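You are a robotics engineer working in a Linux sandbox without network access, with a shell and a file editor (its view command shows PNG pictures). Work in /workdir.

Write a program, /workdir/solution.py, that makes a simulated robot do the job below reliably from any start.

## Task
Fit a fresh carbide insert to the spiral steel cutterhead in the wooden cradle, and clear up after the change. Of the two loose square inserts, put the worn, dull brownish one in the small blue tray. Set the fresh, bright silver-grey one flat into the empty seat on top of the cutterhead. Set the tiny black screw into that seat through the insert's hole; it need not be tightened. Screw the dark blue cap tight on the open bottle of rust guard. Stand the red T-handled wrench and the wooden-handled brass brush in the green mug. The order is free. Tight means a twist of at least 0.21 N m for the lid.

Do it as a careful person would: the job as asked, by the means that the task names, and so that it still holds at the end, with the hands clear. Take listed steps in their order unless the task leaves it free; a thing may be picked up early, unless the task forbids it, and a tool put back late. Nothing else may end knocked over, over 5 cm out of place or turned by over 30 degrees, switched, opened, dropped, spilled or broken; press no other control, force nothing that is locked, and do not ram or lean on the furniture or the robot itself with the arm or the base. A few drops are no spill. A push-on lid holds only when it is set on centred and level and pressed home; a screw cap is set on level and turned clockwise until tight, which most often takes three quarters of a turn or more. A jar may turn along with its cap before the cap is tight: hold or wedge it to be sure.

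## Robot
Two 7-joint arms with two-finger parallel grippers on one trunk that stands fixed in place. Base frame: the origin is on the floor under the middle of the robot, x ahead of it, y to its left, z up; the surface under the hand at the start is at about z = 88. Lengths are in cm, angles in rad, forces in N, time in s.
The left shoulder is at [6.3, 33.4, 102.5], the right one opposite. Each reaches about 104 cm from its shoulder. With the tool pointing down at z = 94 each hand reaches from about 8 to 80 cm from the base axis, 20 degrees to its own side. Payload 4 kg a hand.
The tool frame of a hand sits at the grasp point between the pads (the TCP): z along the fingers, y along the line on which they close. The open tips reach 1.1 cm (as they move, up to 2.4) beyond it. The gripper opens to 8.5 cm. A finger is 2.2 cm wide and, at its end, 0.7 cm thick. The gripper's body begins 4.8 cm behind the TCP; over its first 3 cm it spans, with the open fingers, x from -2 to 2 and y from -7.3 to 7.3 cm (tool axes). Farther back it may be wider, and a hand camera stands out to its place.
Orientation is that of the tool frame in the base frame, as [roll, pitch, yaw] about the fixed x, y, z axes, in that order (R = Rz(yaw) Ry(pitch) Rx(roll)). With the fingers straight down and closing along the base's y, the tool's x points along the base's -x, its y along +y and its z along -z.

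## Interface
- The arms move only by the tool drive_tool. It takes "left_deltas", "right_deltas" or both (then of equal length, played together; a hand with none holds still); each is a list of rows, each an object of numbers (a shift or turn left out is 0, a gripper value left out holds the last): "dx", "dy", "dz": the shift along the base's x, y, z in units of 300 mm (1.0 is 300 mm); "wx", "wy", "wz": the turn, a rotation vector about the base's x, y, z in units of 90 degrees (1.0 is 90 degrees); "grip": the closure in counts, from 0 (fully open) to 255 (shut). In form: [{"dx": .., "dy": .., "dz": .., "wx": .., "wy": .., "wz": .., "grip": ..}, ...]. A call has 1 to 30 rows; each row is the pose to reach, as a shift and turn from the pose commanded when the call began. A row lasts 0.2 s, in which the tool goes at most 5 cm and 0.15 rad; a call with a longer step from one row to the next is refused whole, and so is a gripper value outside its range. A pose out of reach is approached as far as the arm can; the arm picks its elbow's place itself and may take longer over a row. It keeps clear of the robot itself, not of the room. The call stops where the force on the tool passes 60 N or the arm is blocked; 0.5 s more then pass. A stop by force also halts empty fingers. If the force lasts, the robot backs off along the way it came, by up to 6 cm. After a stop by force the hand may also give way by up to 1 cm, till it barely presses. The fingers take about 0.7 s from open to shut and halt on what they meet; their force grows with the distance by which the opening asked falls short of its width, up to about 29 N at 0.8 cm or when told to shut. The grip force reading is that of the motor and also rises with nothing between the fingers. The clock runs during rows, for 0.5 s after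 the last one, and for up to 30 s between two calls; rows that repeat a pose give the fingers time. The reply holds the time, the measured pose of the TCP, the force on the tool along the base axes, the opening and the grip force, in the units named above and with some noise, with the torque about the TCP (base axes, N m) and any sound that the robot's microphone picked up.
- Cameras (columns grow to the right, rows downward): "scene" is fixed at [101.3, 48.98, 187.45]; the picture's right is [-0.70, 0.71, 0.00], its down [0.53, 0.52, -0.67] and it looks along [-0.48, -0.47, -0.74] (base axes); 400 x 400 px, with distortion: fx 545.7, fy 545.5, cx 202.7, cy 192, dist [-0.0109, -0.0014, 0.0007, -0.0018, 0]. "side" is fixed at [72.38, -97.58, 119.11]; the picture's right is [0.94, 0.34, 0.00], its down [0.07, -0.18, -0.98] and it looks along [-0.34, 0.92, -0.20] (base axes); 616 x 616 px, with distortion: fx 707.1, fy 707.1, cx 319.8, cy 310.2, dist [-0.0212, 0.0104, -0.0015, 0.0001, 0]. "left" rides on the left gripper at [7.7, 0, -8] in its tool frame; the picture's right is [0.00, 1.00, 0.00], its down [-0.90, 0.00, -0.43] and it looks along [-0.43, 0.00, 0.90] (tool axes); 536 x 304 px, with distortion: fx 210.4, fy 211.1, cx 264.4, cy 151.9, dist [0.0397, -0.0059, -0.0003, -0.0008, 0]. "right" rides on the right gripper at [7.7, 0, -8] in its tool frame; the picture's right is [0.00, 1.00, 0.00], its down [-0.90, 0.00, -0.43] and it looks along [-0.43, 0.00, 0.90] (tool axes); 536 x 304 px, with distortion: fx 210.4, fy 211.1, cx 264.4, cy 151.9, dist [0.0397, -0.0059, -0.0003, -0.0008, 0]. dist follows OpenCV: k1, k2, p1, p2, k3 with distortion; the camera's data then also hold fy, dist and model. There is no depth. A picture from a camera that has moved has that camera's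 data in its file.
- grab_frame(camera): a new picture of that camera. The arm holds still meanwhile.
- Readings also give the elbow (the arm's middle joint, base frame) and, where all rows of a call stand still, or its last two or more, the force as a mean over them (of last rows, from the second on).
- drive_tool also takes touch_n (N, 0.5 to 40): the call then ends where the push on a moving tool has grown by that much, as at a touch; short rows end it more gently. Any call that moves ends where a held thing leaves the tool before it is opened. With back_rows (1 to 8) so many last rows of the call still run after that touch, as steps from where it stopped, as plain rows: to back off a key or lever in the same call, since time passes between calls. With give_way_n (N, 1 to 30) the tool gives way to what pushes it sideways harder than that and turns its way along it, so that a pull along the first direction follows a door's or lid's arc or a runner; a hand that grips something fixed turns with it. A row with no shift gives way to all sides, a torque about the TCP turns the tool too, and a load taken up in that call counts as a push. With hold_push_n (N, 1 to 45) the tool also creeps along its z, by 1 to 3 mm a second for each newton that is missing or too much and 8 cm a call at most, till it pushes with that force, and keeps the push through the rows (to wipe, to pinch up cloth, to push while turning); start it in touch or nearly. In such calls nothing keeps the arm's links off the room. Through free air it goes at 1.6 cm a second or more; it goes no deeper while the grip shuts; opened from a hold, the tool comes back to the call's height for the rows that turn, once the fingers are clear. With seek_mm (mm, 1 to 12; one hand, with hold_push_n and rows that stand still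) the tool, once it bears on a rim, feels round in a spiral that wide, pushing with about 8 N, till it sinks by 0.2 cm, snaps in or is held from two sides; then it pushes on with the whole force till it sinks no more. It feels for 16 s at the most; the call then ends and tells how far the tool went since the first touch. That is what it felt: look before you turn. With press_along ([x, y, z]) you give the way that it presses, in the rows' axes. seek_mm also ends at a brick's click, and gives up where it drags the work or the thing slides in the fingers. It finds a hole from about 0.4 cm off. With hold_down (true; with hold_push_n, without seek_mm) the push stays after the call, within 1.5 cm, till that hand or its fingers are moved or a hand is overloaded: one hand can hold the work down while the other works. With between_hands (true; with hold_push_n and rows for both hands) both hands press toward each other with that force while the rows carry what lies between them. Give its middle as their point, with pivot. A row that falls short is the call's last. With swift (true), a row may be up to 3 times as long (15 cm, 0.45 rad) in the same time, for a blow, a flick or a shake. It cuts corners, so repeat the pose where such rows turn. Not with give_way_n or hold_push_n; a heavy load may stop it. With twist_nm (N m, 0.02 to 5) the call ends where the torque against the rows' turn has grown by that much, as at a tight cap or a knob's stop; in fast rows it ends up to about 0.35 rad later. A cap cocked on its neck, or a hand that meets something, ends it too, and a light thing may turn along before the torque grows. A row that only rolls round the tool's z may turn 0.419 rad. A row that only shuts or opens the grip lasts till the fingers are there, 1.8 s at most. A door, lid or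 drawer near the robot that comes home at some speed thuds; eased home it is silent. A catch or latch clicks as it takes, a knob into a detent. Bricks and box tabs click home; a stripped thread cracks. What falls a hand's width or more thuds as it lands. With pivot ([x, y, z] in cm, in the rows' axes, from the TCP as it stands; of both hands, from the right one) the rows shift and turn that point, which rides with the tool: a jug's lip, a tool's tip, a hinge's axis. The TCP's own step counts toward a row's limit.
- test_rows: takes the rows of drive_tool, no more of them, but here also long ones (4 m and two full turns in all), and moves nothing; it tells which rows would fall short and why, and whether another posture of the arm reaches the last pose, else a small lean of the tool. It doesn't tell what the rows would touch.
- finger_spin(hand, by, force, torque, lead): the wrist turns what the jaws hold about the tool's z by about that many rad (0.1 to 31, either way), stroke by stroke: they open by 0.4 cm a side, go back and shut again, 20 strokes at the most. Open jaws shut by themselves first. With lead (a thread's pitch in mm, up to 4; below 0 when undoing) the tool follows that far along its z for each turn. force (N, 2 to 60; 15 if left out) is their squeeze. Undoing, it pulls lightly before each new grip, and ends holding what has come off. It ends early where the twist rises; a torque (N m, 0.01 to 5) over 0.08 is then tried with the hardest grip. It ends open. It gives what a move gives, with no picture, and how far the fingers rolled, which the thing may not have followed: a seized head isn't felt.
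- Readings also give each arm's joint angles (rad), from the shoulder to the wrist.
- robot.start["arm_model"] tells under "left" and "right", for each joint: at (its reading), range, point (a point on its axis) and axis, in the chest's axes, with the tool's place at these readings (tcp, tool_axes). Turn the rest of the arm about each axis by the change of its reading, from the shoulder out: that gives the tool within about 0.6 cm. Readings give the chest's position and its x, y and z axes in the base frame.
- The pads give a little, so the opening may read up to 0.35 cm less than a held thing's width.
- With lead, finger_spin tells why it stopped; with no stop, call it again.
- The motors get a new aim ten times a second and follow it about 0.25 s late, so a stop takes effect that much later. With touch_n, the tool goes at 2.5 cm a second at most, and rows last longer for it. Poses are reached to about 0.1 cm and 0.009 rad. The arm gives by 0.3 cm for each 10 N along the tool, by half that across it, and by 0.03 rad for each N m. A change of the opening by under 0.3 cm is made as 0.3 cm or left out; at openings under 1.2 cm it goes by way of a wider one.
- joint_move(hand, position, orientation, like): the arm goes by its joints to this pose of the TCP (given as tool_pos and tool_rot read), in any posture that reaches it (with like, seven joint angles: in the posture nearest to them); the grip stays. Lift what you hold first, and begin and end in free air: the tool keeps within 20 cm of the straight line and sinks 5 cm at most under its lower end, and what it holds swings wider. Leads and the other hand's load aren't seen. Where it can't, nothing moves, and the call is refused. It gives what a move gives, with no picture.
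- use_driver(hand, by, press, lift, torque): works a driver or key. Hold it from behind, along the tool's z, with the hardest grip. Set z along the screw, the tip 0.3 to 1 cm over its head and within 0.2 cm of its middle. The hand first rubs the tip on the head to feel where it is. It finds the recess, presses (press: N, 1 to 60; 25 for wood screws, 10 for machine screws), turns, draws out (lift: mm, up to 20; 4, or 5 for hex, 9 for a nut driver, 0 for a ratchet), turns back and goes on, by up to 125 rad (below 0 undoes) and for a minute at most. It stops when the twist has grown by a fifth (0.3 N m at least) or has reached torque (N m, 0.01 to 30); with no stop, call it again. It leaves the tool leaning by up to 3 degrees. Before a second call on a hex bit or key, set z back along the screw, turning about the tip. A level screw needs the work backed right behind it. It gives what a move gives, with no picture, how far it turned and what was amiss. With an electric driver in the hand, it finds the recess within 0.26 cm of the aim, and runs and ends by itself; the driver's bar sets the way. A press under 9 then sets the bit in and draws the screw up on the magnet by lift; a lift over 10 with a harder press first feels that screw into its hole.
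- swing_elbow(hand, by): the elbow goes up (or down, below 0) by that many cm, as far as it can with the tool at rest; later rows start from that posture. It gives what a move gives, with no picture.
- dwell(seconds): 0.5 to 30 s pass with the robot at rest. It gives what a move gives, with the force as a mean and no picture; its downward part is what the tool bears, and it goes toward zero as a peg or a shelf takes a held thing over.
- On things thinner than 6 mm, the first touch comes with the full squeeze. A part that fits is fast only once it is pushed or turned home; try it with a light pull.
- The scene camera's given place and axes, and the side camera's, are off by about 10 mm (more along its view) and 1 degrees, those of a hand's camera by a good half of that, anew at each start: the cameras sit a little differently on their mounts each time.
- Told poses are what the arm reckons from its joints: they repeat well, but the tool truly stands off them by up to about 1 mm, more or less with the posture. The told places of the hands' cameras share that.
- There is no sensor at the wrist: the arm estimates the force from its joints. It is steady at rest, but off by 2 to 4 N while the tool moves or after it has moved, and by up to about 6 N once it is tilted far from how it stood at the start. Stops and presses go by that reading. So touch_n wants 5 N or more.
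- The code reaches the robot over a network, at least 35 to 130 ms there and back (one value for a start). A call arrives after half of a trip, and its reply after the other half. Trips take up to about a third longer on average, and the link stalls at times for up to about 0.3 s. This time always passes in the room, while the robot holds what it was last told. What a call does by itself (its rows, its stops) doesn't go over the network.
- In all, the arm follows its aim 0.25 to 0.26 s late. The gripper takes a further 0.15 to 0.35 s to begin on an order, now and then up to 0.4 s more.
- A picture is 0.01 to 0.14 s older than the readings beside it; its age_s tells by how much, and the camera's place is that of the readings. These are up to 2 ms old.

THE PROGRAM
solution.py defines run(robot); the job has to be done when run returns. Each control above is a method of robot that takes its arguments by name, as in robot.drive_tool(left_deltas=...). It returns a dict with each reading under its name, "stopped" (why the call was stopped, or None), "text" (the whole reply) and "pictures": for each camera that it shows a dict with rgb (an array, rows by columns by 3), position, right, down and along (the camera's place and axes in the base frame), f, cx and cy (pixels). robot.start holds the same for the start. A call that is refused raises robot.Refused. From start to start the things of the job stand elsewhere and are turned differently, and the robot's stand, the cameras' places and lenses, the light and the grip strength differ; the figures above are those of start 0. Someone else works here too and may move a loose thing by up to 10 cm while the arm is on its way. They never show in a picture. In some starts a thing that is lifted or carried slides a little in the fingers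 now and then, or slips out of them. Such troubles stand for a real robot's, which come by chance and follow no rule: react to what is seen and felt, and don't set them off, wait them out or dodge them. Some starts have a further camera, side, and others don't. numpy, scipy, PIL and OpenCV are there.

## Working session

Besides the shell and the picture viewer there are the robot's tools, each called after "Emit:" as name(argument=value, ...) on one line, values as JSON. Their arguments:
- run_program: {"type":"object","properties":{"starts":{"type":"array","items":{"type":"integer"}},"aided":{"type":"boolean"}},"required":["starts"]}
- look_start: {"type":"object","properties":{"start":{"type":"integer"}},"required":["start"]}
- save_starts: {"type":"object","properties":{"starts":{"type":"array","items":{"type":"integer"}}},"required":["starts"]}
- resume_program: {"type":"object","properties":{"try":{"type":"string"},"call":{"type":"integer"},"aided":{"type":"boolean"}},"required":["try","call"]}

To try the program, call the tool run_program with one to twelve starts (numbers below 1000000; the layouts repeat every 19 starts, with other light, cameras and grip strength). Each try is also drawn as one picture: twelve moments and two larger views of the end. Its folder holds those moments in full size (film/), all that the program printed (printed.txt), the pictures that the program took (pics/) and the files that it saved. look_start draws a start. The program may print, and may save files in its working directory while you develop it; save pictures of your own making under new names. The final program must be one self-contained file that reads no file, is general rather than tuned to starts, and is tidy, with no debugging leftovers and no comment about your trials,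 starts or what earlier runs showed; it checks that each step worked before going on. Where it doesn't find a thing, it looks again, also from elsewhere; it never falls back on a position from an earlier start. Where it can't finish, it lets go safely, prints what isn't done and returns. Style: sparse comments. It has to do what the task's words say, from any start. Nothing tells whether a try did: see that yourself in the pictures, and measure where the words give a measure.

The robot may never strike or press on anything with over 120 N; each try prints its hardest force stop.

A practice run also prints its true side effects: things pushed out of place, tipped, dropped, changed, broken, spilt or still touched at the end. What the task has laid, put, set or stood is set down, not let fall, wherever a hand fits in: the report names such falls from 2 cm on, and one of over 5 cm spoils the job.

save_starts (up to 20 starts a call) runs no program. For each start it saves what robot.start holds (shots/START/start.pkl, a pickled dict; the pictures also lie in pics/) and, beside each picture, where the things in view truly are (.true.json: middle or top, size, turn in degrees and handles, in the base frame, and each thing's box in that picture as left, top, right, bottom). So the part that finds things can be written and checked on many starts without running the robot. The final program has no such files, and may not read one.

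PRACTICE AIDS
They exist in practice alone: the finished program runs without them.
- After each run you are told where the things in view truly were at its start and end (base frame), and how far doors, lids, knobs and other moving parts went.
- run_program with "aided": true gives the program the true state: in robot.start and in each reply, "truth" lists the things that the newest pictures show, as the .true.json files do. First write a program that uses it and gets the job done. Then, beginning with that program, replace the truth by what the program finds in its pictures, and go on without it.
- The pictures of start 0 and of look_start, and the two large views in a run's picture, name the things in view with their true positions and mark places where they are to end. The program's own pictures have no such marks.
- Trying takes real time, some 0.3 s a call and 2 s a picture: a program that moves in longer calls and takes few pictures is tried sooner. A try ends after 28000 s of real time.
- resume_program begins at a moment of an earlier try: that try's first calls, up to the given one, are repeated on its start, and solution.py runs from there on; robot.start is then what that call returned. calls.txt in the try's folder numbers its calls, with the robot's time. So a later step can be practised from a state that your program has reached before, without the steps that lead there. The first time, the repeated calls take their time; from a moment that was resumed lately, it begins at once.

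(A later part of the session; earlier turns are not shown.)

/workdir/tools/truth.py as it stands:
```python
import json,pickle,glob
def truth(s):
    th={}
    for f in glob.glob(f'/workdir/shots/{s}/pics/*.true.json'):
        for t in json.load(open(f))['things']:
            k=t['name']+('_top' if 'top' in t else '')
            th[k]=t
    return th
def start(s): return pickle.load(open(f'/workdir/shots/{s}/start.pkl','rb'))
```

View /workdir/view/b.png

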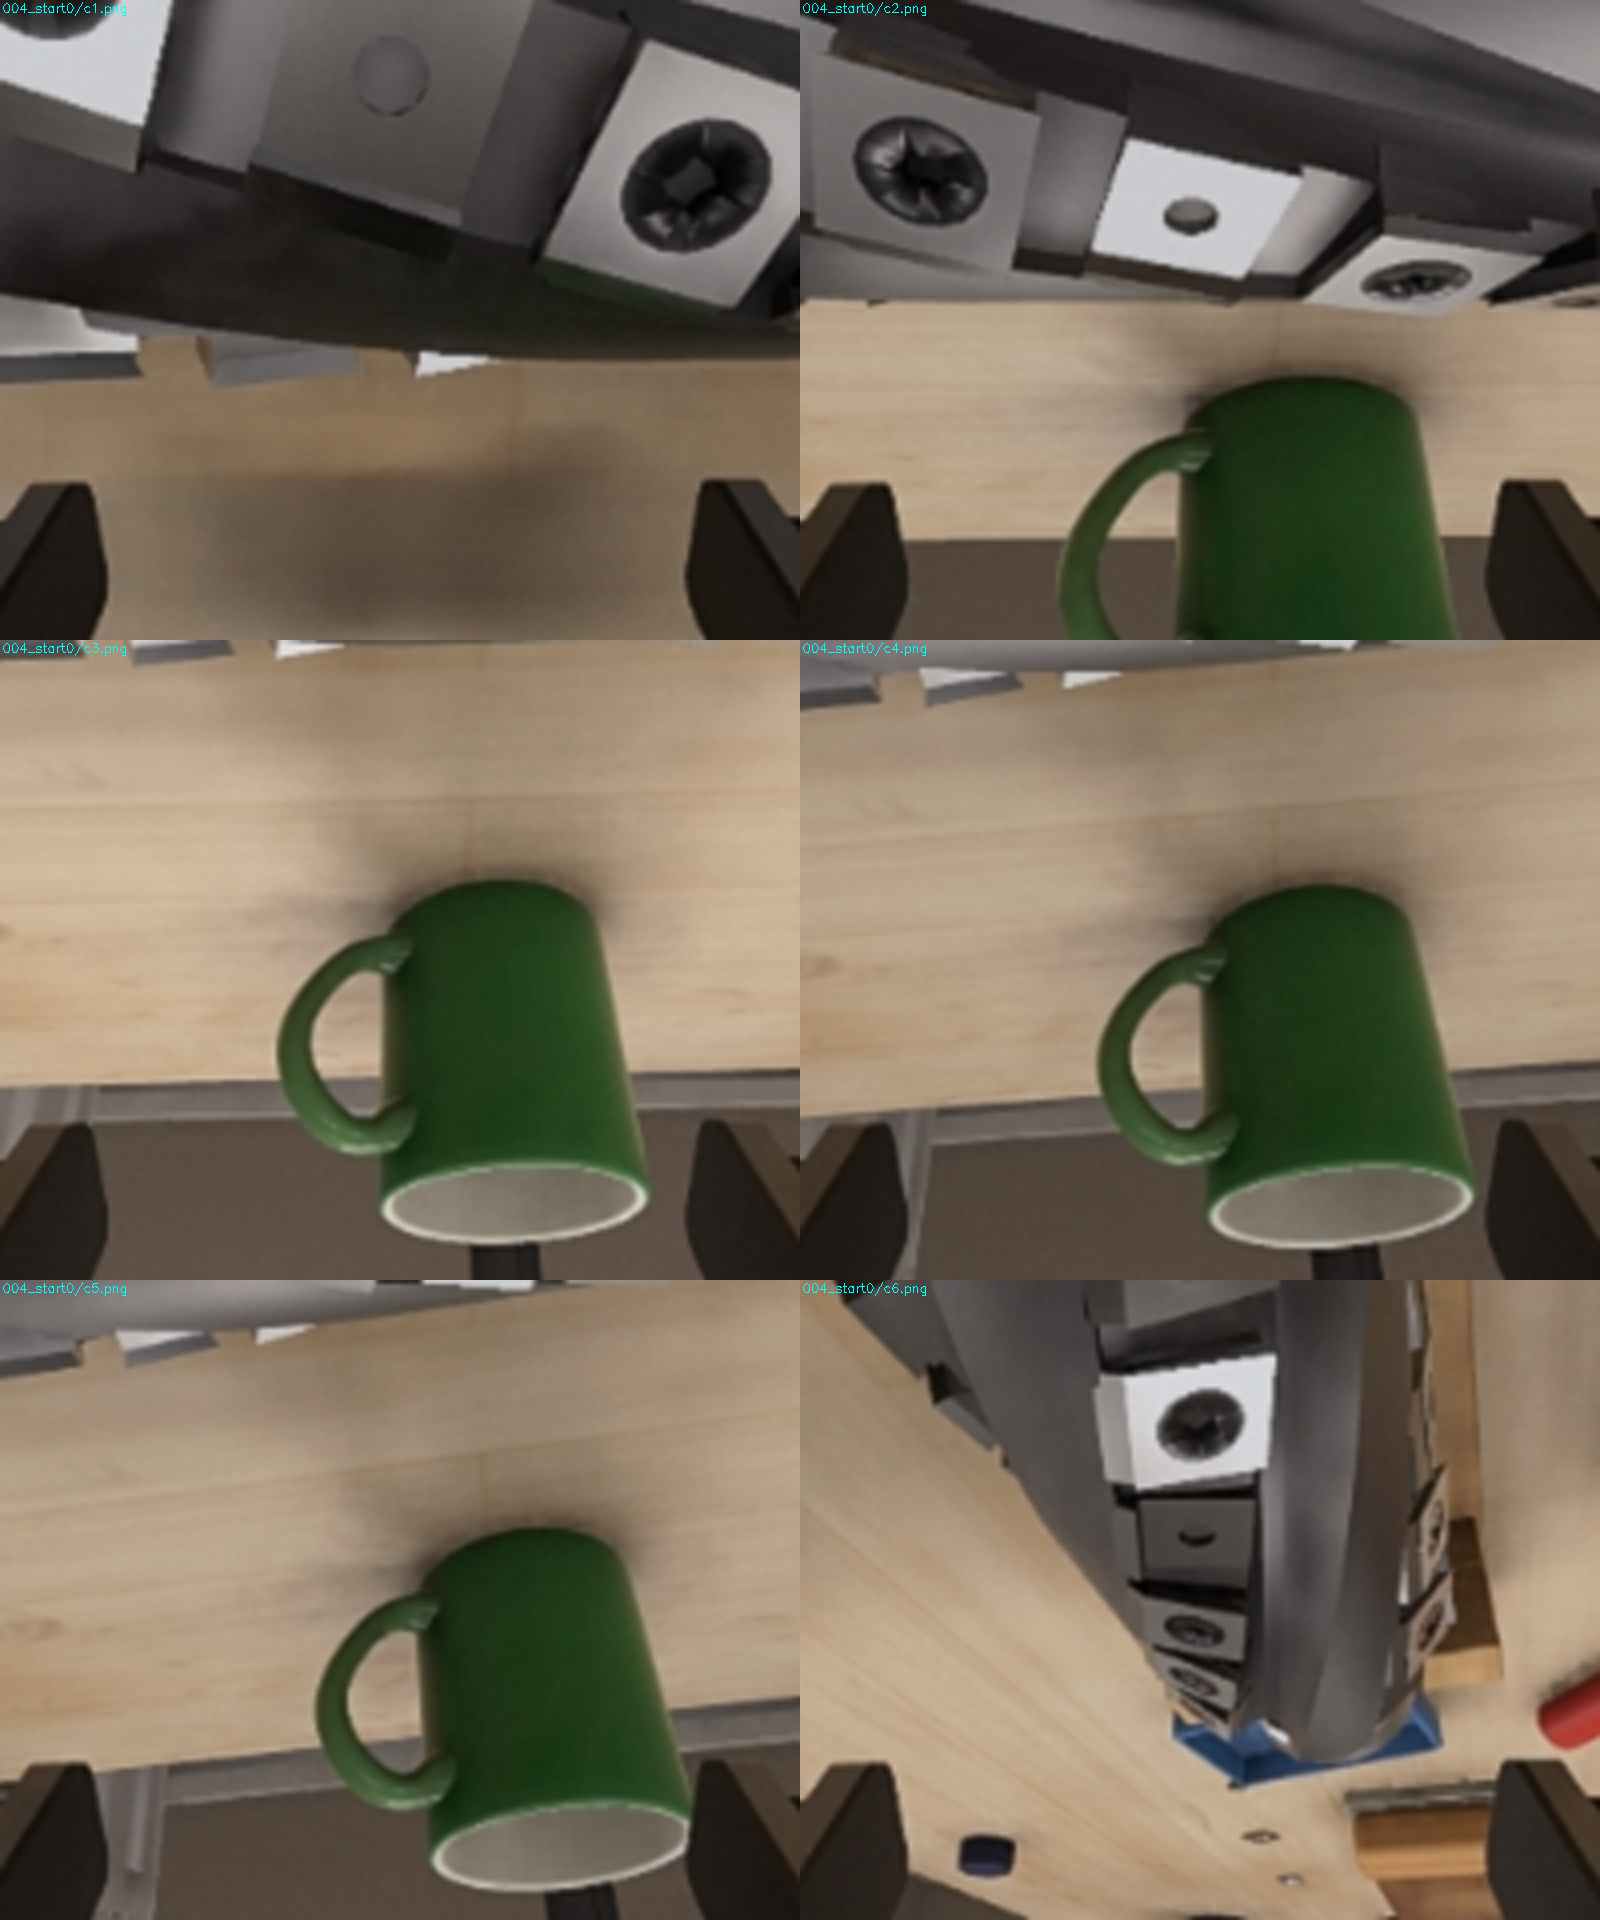

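```bash
cd /workdir; grep move runs/004_start0/printed.txt | cut -c1-420 | sed -n 8,16p; cat > tools/cam.py <<'E'
import numpy as np,cv2
from scipy.spatial.transform import Rotation as Rot
def proj(p,X):
    X=np.atleast_2d(X).astype(float); R=np.array([p['right'],p['down'],p['along']]); c=(X-np.array(p['position']))@R.T
    K=np.array([[p['f'],0,p['cx']],[0,p['fy'],p['cy']],[0,0,1]])
    return cv2.projectPoints(c,np.zeros(3),np.zeros(3),K,np.array(p['dist'],float))[0][:,0]
def ortho(p,O,U,V,ur,vr,res):
    u=np.arange(ur[0],ur[1],res);v=np.arange(vr[0],vr[1],res)
    X=O+u[None,:,None]*np.array(U)+v[:,None,None]*np.array(V)
    m=proj(p,X.reshape(-1,3)).reshape(len(v),len(u),2).astype(np.float32)
    return cv2.remap(p['rgb'],m[...,0],m[...,1],cv2.INTER_CUBIC)
E
cd tools; python3 -c "
from truth import *
from cam import *
out=[]
for s,h,U in [(0,'right',[-1,0,0]),(4,'left',[-1,0,0]),(2,'right',[0,1,0]),(9,'left',[0,1,0])]:
    d=start(s);p=d['pictures']['side']
    im=ortho(p,np.array(d[h+'_tool_pos']),U,[0,0,-1],(-12,12),(-36,4),0.05)[:,:,::-1].copy()
    im=np.clip(255*(im/255.)**0.6,0,255).astype(np.uint8)
    for k in range(-12,13,2): cv2.line(im,(int((k+12)*20),0),(int((k+12)*20),800),(0,255,0) if k else (0,0,255),1) if k%4==0 else None
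    for k in range(-36,4,4): cv2.line(im,(0,(k+36)*20),(480,(k+36)*20),(0,255,0) if k else (0,0,255),1); cv2.putText(im,str(k),(0,(k+36)*20+12),0,0.4,(0,255,255))
    out.append(im)
cv2.imwrite('../view/a.png',np.hstack(out))
"
```

```text
move left [ 53.65   9.3  107.72] -> [47.29, 7.06, 101.6] [3.135, 0.609, -0.007] F [-1.0, 0.4, -0.2] op 8.53 0.0 t 25.2 None [0.278, 0.939, -0.44, 0.707, 0.0, 2.053, -0.635] ['left hand out of reach, approached as far as the arm can: row 1 (row 1: joint 6 at its end (1 is at the shoulder); short by 0.6 cm and 0.122 rad)', "left joints allow a turn about the tool's z of: [3.84, -2.443]"]
move left [53.65  9.3  98.72] -> [47.32, 7.1, 101.65] [3.126, 0.602, -0.021] F [0.5, 0.0, 0.0] op 8.53 0.0 t 26.0 None [0.298, 0.923, -0.361, 0.714, -0.047, 2.047, -0.592] ['left hand out of reach, approached as far as the arm can: row 1 (row 1: joint 6 at its end (1 is at the shoulder); short by 0.5 cm and 0.122 rad)', "left joints allow a turn about the tool's z of: [3.665, -2.443]"]
move left [ 53.65   9.3  108.72] -> [47.34, 7.1, 101.68] [3.126, 0.602, -0.029] F [0.3, -0.5, 0.3] op 8.53 0.0 t 26.9 None [0.283, 0.934, -0.429, 0.709, 0.0, 2.051, -0.613] ['left hand out of reach, approached as far as the arm can: row 1 (row 1: joint 6 at its end (1 is at the shoulder); short by 0.7 cm and 0.122 rad)', "left joints allow a turn about the tool's z of: [3.665, -2.443]"]
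move left [ 59.38   7.57 102.2 ] -> [47.47, 7.09, 101.76] [3.112, 0.59, -0.064] F [0.2, 1.1, 0.0] op 8.53 0.1 t 27.7 None [0.305, 0.922, -0.36, 0.709, -0.035, 2.049, -0.555] ['left hand out of reach, approached as far as the arm can: row 1 (row 1: joint 6 at its end (1 is at the shoulder); short by 0.4 cm and 0.122 rad)', "left joints allow a turn about the tool's z of: [3.665, -2.618]"]
move left [59.38  7.57 93.2 ] -> [47.68, 7.16, 101.71] [3.096, 0.588, -0.1] F [0.4, -0.4, -1.3] op 8.53 0.1 t 28.5 None [0.305, 0.93, -0.365, 0.695, -0.026, 2.056, -0.525] ['left hand out of reach, approached as far as the arm can: row 1 (row 1: joint 6 at its end (1 is at the shoulder); short by 0.5 cm and 0.105 rad)', "left joints allow a turn about the tool's z of: [3.665, -2.618]"]
move left [ 59.38   7.57 103.2 ] -> [47.75, 7.23, 101.67] [3.086, 0.578, -0.129] F [-0.2, 0.1, -0.5] op 8.53 0.0 t 29.4 None [0.305, 0.925, -0.368, 0.7, -0.016, 2.049, -0.501] ['left hand out of reach, approached as far as the arm can: row 1 (row 1: joint 6 at its end (1 is at the shoulder); short by 0.4 cm and 0.105 rad)', "left joints allow a turn about the tool's z of: [3.665, -2.618]"]
move left [ 57.37   7.16 106.65] -> [47.87, 7.21, 101.78] [3.081, 0.571, -0.141] F [1.1, 0.1, -0.2] op 8.53 0.1 t 30.2 None [0.319, 0.918, -0.328, 0.698, -0.038, 2.049, -0.475] ['left hand out of reach, approached as far as the arm can: row 1 (row 1: joint 6 at its end (1 is at the shoulder); short by 0.3 cm and 0.122 rad)', "left joints allow a turn about the tool's z of: [3.665, -2.618]"]
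move left [57.37  7.16 97.65] -> [47.85, 7.2, 101.79] [3.08, 0.571, -0.159] F [0.2, 0.6, 0.8] op 8.53 0.0 t 31.0 None [0.325, 0.922, -0.328, 0.689, -0.031, 2.058, -0.461] ['left hand out of reach, approached as far as the arm can: row 1 (row 1: joint 6 at its end (1 is at the shoulder); short by 0.4 cm and 0.122 rad)', "left joints allow a turn about the tool's z of: [3.665, -2.618]"]
move left [ 57.37   7.16 107.65] -> [47.98, 7.28, 101.96] [3.079, 0.555, -0.175] F [0.6, 0.1, -0.3] op 8.53 0.1 t 31.9 None [0.335, 0.909, -0.293, 0.698, -0.042, 2.049, -0.431] ['left hand out of reach, approached as far as the arm can: row 1 (row 1: joint 6 at its end (1 is at the shoulder); short by 0.4 cm and 0.122 rad)', "left joints allow a turn about the tool's z of: [3.665, -2.618]"]
```

View /workdir/view/a.png

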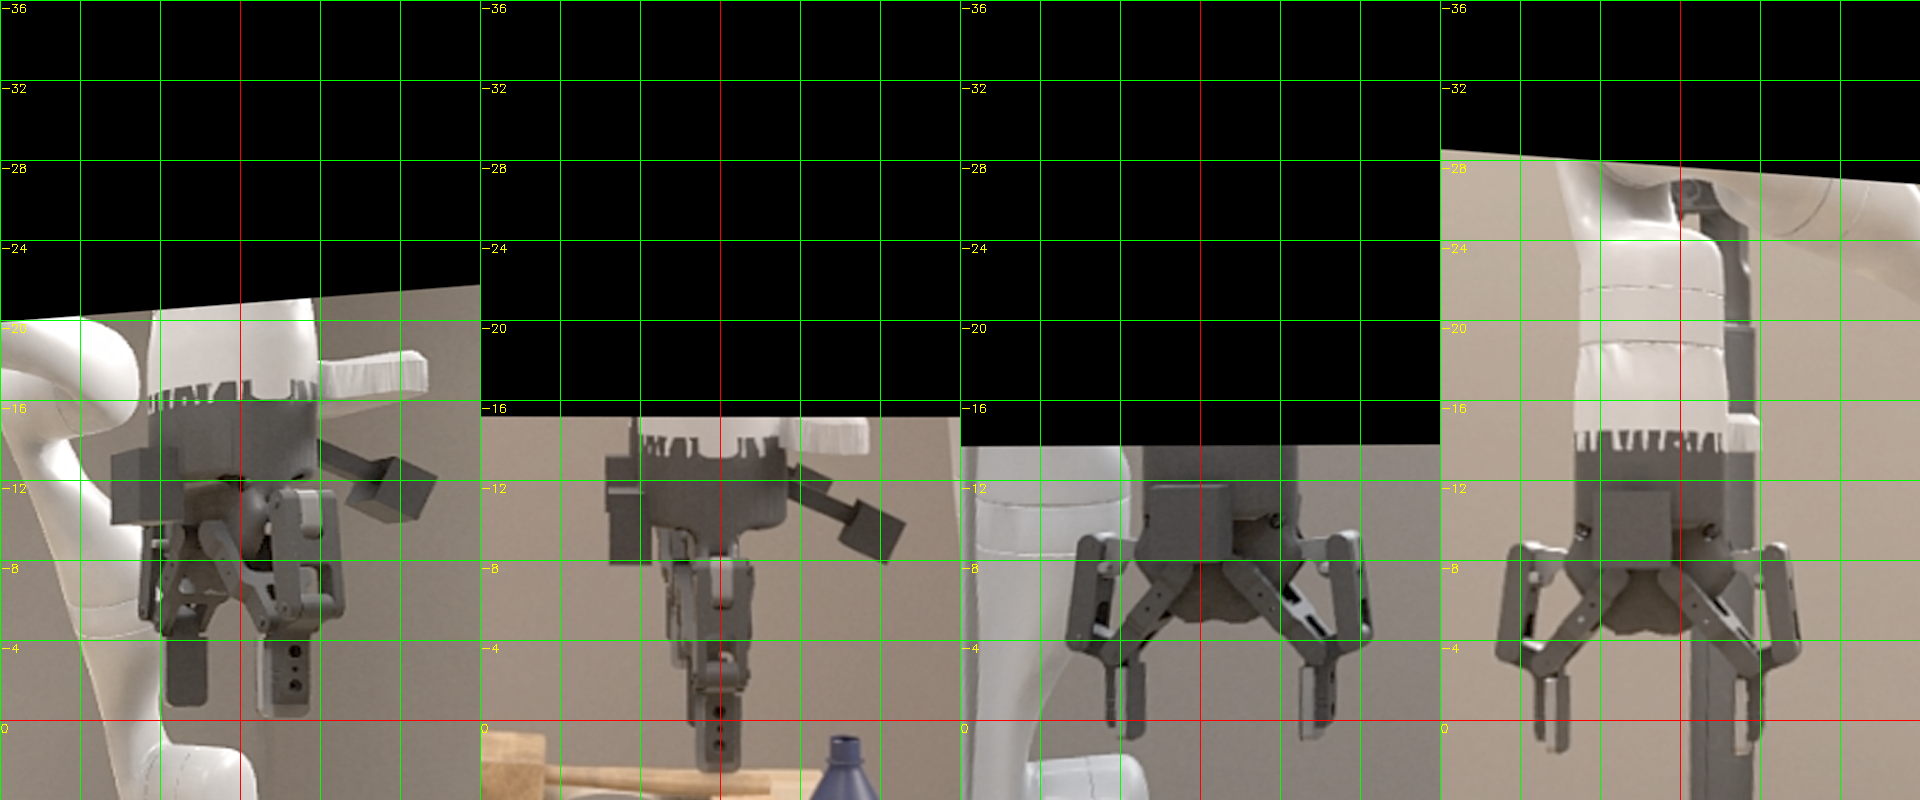

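```bash
mkdir -p /workdir/src; cd /workdir; cat > src/a_core.py <<'E'
import math

import cv2
import numpy as np
from scipy.optimize import least_squares
from scipy.spatial.transform import Rotation

PI = math.pi
UP = np.array([0.0, 0.0, 1.0])
DOWN = np.diag([1.0, -1.0, -1.0])
SHUT = 8.53


class Trouble(Exception):
    """A step did not work out."""


def norm(v):
    return float(np.linalg.norm(v))


def unit(v):
    return np.asarray(v, float) / max(norm(v), 1e-9)


def turn(vector):
    return cv2.Rodrigues(np.asarray(vector, float))[0]


def turn_vector(matrix):
    return Rotation.from_matrix(matrix).as_rotvec()


def heading(angle):
    return np.array([math.cos(angle), math.sin(angle), 0.0])


def bearing(v):
    return math.atan2(v[1], v[0])


def wrap(angle, period=2 * PI):
    return (angle + period / 2) % period - period / 2


def at_height(p, z):
    return np.array([p[0], p[1], z], float)


def attitude(yaw, lean=0.0):
    """Tool pointing down with its camera toward yaw, its fingers swung that way by lean."""
    return turn(UP * yaw) @ turn([0, -lean, 0]) @ DOWN


def split_attitude(R):
    axis = np.cross(-UP, R[:, 2])
    swing = unit(axis) * math.atan2(norm(axis), -R[2, 2])
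    return swing, bearing((turn(-swing) @ R)[:, 0])


class Chain:
    """Kinematics of one arm."""

    def __init__(self, start, side):
        model = start["arm_model"][side]
        axes, origin = np.array(start["chest axes"], float).T, np.array(start["chest position"], float)
        self.zero = np.array(model["at"], float)
        self.low, self.high = np.array(model["range"], float).T
        self.points = np.array(model["point"]) @ axes.T + origin
        self.axes = np.array([unit(a) for a in np.array(model["axis"]) @ axes.T])
        self.tcp = axes @ model["tcp"] + origin
        self.tool = Rotation.from_matrix(axes @ np.array(model["tool_axes"]).T).as_matrix()
        tip, self.upright, points, upright_axes = self.forward(np.zeros(7))
        self.shoulder = np.array([*points[0, :2], points[1, 2]])
        self.upper, self.fore = points[3, 2] - points[1, 2], points[5, 2] - points[3, 2]
        self.hand = tip[2] - points[5, 2]
        self.signs = np.sign(upright_axes[:, 1] + upright_axes[:, 2])

    def forward(self, q):
        R, t = np.eye(3), np.zeros(3)
        points, axes = np.empty((7, 3)), np.empty((7, 3))
        for i in range(7):
            points[i], axes[i] = R @ self.points[i] + t, R @ self.axes[i]
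            R = R @ turn(self.axes[i] * (q[i] - self.zero[i]))
            t = points[i] - R @ self.points[i]
        return R @ self.tcp + t, R @ self.tool, points, axes

    def slack(self, q):
        return float(np.minimum(q - self.low, self.high - q).min())

    def posture(self, p, R):
        """Joint angles with the elbow up, or None out of reach."""
        reach = p - self.hand * R[:, 2] - self.shoulder
        bend = (reach @ reach - self.upper ** 2 - self.fore ** 2) / (2 * self.upper * self.fore)
        if abs(bend) >= 1:
            return None
        elbow = math.acos(bend)
        lift = math.atan2(norm(reach[:2]), reach[2]) - math.atan2(
            self.fore * math.sin(elbow), self.upper + self.fore * bend)
        W = (turn(UP * bearing(reach)) @ turn([0, lift + elbow, 0])).T @ R @ self.upright.T
        wrist = [math.atan2(W[1, 2], W[0, 2]), math.acos(np.clip(W[2, 2], -1, 1)), math.atan2(W[2, 1], -W[2, 0])]
        return np.array([bearing(reach), lift, 0, elbow, *wrist]) * self.signs

    def comfort(self, p, R):
        """Least distance (rad) from a joint's end or a singular posture."""
        q = self.posture(p, R)
        return -1.0 if q is None else min(self.slack(q), q[3] - 0.2, abs(q[5]) - 0.15, 2.3 - abs(q[4]))

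    def follow(self, q, poses):
        """Joint angles at the end of a path of poses and the least slack on the way."""
        least = PI
        for p, R in poses:
            for _ in range(6):
                tip, tool, points, axes = self.forward(q)
                miss = np.r_[(p - tip) / 30, cv2.Rodrigues(R @ tool.T)[0].ravel()]
                if norm(miss) < 0.003:
                    break
                J = np.vstack([np.cross(axes, tip - points).T / 30, axes.T])
                q = q + J.T @ np.linalg.solve(J @ J.T + 1e-3 * np.eye(6), miss)
            least = min(least, self.slack(q), 0.5 - 50 * norm(miss))
            if least < -0.2:
                break
        return q, least


def sweep(a, b, way=0, pace=4.0):
    """Poses from a to b; way adds whole turns about the vertical."""
    (s0, y0), (s1, y1) = split_attitude(a[1]), split_attitude(b[1])
    spin = wrap(y1 - y0) + way * 2 * PI
    count = max(1, math.ceil(max(norm(b[0] - a[0]) / pace, (abs(spin) + norm(s1 - s0)) / 0.13)))
    return [(a[0] + (b[0] - a[0]) * f, turn(s0 + (s1 - s0) * f) @ attitude(y0 + spin * f))
            for f in np.arange(1, count + 1) / count]


class View:
    """A picture with the pose of its camera."""

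    def __init__(self, picture, position=None, axes=None):
        self.rgb = np.ascontiguousarray(picture["rgb"])
        self.focal = np.array([picture["f"], picture.get("fy", picture["f"])], float)
        self.middle = np.array([picture["cx"], picture["cy"]], float)
        self.dist = np.array(picture.get("dist", np.zeros(5)), float)
        self.position = np.array(picture["position"], float) if position is None else position
        self.axes = np.array([picture["right"], picture["down"], picture["along"]], float).T if axes is None else axes

    def distort(self, x, y):
        k1, k2, p1, p2, k3 = self.dist
        r2 = np.minimum(x * x + y * y, 3.0)
        gain = 1 + r2 * (k1 + r2 * (k2 + r2 * k3))
        return (x * gain + 2 * p1 * x * y + p2 * (r2 + 2 * x * x),
                y * gain + 2 * p2 * x * y + p1 * (r2 + 2 * y * y))

    def project(self, points):
        c = (np.asarray(points, float) - self.position) @ self.axes
        depth = np.maximum(c[..., 2], 1e-2)
        return np.stack(self.distort(c[..., 0] / depth, c[..., 1] / depth), -1) * self.focal + self.middle

    def rays(self, pixels):
        goal = (np.asarray(pixels, float) - self.middle) / self.focal
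        xy = goal
        for _ in range(8):
            xy = xy + goal - np.stack(self.distort(xy[..., 0], xy[..., 1]), -1)
        return np.concatenate([xy, np.ones_like(xy[..., :1])], -1) @ self.axes.T

    def hit(self, pixels, z):
        rays = self.rays(pixels)
        return self.position + rays * ((z - self.position[2]) / np.minimum(rays[..., 2:], -1e-3))
E
cat > src/b_arm.py <<'E'


class Arm:
    """Motion of one arm and its gripper."""

    def __init__(self, cell, side):
        self.cell, self.side = cell, side
        self.chain = Chain(cell.state, side)
        self.aim = self.pose
        start = View(cell.state["pictures"][side])
        p, R = self.pose
        self.mount = R.T @ (start.position - p), Rotation.from_matrix(R.T @ start.axes).as_matrix()

    def read(self, name):
        return np.array(self.cell.state[f"{self.side}_{name}"], float)

    @property
    def pose(self):
        return self.read("tool_pos"), Rotation.from_euler("xyz", self.read("tool_rot")).as_matrix()

    @property
    def opening(self):
        return float(self.read("opening"))

    def play(self, poses, width=None, **options):
        """Drive through poses; returns why the arm stopped, or None."""
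        for first in range(0, len(poses), 30):
            part, (p0, R0) = poses[first:first + 30], self.aim
            rows = [dict(zip(("dx", "dy", "dz", "wx", "wy", "wz"),
                             np.r_[(p - p0) / 30, turn_vector(R @ R0.T) / (PI / 2)].tolist())) for p, R in part]
            if width is not None:
                for row in rows:
                    row["grip"] = float(np.clip(255 * (1 - width / SHUT), 0, 255))
            reply = self.cell.call("drive_tool", **{f"{self.side}_deltas": rows}, **options)
            self.aim = part[-1]
            short = "out of reach" in reply["text"]
            if reply["stopped"] or short or norm(self.pose[0] - self.aim[0]) > 0.6:
                self.aim = self.pose
                return reply["stopped"] or "short"
        return None

    def line(self, p, R=None, pace=4.0, rest=0, **options):
        poses = sweep(self.aim, (np.array(p, float), self.aim[1] if R is None else R), pace=pace)
        return self.play(poses + poses[-1:] * rest, **options)

    def grip(self, width):
        return self.play([self.aim], width)

    def leap(self, p, R):
        """Go by the joints into the tidy posture."""
        like = self.chain.posture(p, R)
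        self.cell.call("joint_move", hand=self.side, position=np.asarray(p, float).tolist(), like=like.tolist(),
                       orientation=Rotation.from_matrix(R).as_euler("xyz").tolist())
        self.aim = self.pose

    def route(self, stops):
        """The best path through these poses, with its least joint slack."""
        q, here, path, least = self.read("joint angles"), self.aim, [], PI
        for stop in stops:
            options = []
            for way in (0, 1, -1):
                poses = sweep(here, stop, way)
                if len(poses) < 56:
                    options.append((*self.chain.follow(q, poses), poses))
                    if options[-1][1] > 0.1:
                        break
            q, slack, poses = max(options, key=lambda option: option[1])
            here, path, least = stop, path + poses, min(least, slack)
        return path, least

    def look(self):
        picture = self.cell.call("grab_frame", camera=self.side)["pictures"][self.side]
        p, R = self.pose
        view = View(picture, p + R @ self.mount[0], R @ self.mount[1])
        view.tool, view.opening, view.side = (p, R), self.opening, self.side
        return view

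    def eye_pose(self, eye, R):
        """The tool pose that puts the camera at eye."""
        return np.asarray(eye, float) - R @ self.mount[0], R
E
cat > src/x_collect.py <<'E'
import pickle
class Cell:
    def __init__(self, robot):
        self.robot, self.state = robot, dict(robot.start)
        self.truth={}
        self.note(robot.start)
    def note(self,r):
        for t in r.get('truth') or []: self.truth[t['name']+('_top' if 'top' in t else '')]=t
    def call(self, name, **arguments):
        reply = getattr(self.robot, name)(**arguments)
        self.note(reply)
        if "time_s" in reply:
            self.state.update(reply)
            odd=[l for l in reply['text'].split('\n') if not l.startswith(('left','right','chest','time_s')) or 'reach' in l]
            if odd: print(name,reply['time_s'],odd)
        return reply

def run(robot):
    cell=Cell(robot)
    arms={s:Arm(cell,s) for s in ('left','right')}
    out=[]
    def snap(arm,tag):
        v=arm.look(); out.append(dict(tag=tag,**v.__dict__))
    for s,a in arms.items():
        snap(a,'start')
        a.line(at_height(a.aim[0],120))
    R=math.radians
    arms['left'].leap(np.array([28,58,120.]),attitude(R(45)))
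    for s,sg in (('right',-1),('left',1)):
        a=arms[s]
        plan=[(30,34,-10,25),(48,36,20,25),(66,28,0,25),(68,8,-30,28),(46,10,-60,15),(32,6,-100,20),(36,22,-10,0)]
        for i,(x,y,yw,ln) in enumerate(plan):
            goal=a.eye_pose([x,y*sg,121],attitude(R(yw)*sg,R(ln)))
            if i==0:
                a.leap(goal[0]+[0,0,6],goal[1])
            path,sl=a.route([goal])
            qp=a.chain.follow(a.read('joint angles'),path)[0]
            st=a.play(path+path[-1:])
            print(s,i,st,round(sl,2),round(a.chain.comfort(*goal),2),'pred',np.round(qp,2),'got',a.read('joint angles'),'tidy',np.round(a.chain.posture(*goal),2),np.round(a.pose[0]-goal[0],2))
            snap(a,f'survey{i}')
        a.grip(2.2); snap(a,'g22')
        a.grip(0); snap(a,'g0')
        a.grip(SHUT)
        path,sl=a.route([(np.array([28,58*sg,120.]),attitude(R(45)*sg))])
        print('park',sl,a.play(path),a.read('joint angles'))
    pickle.dump((out,cell.truth),open('views.pkl','wb'))
E
cat src/a_core.py src/b_arm.py src/x_collect.py > solution.py
```

```text
(no output)
```

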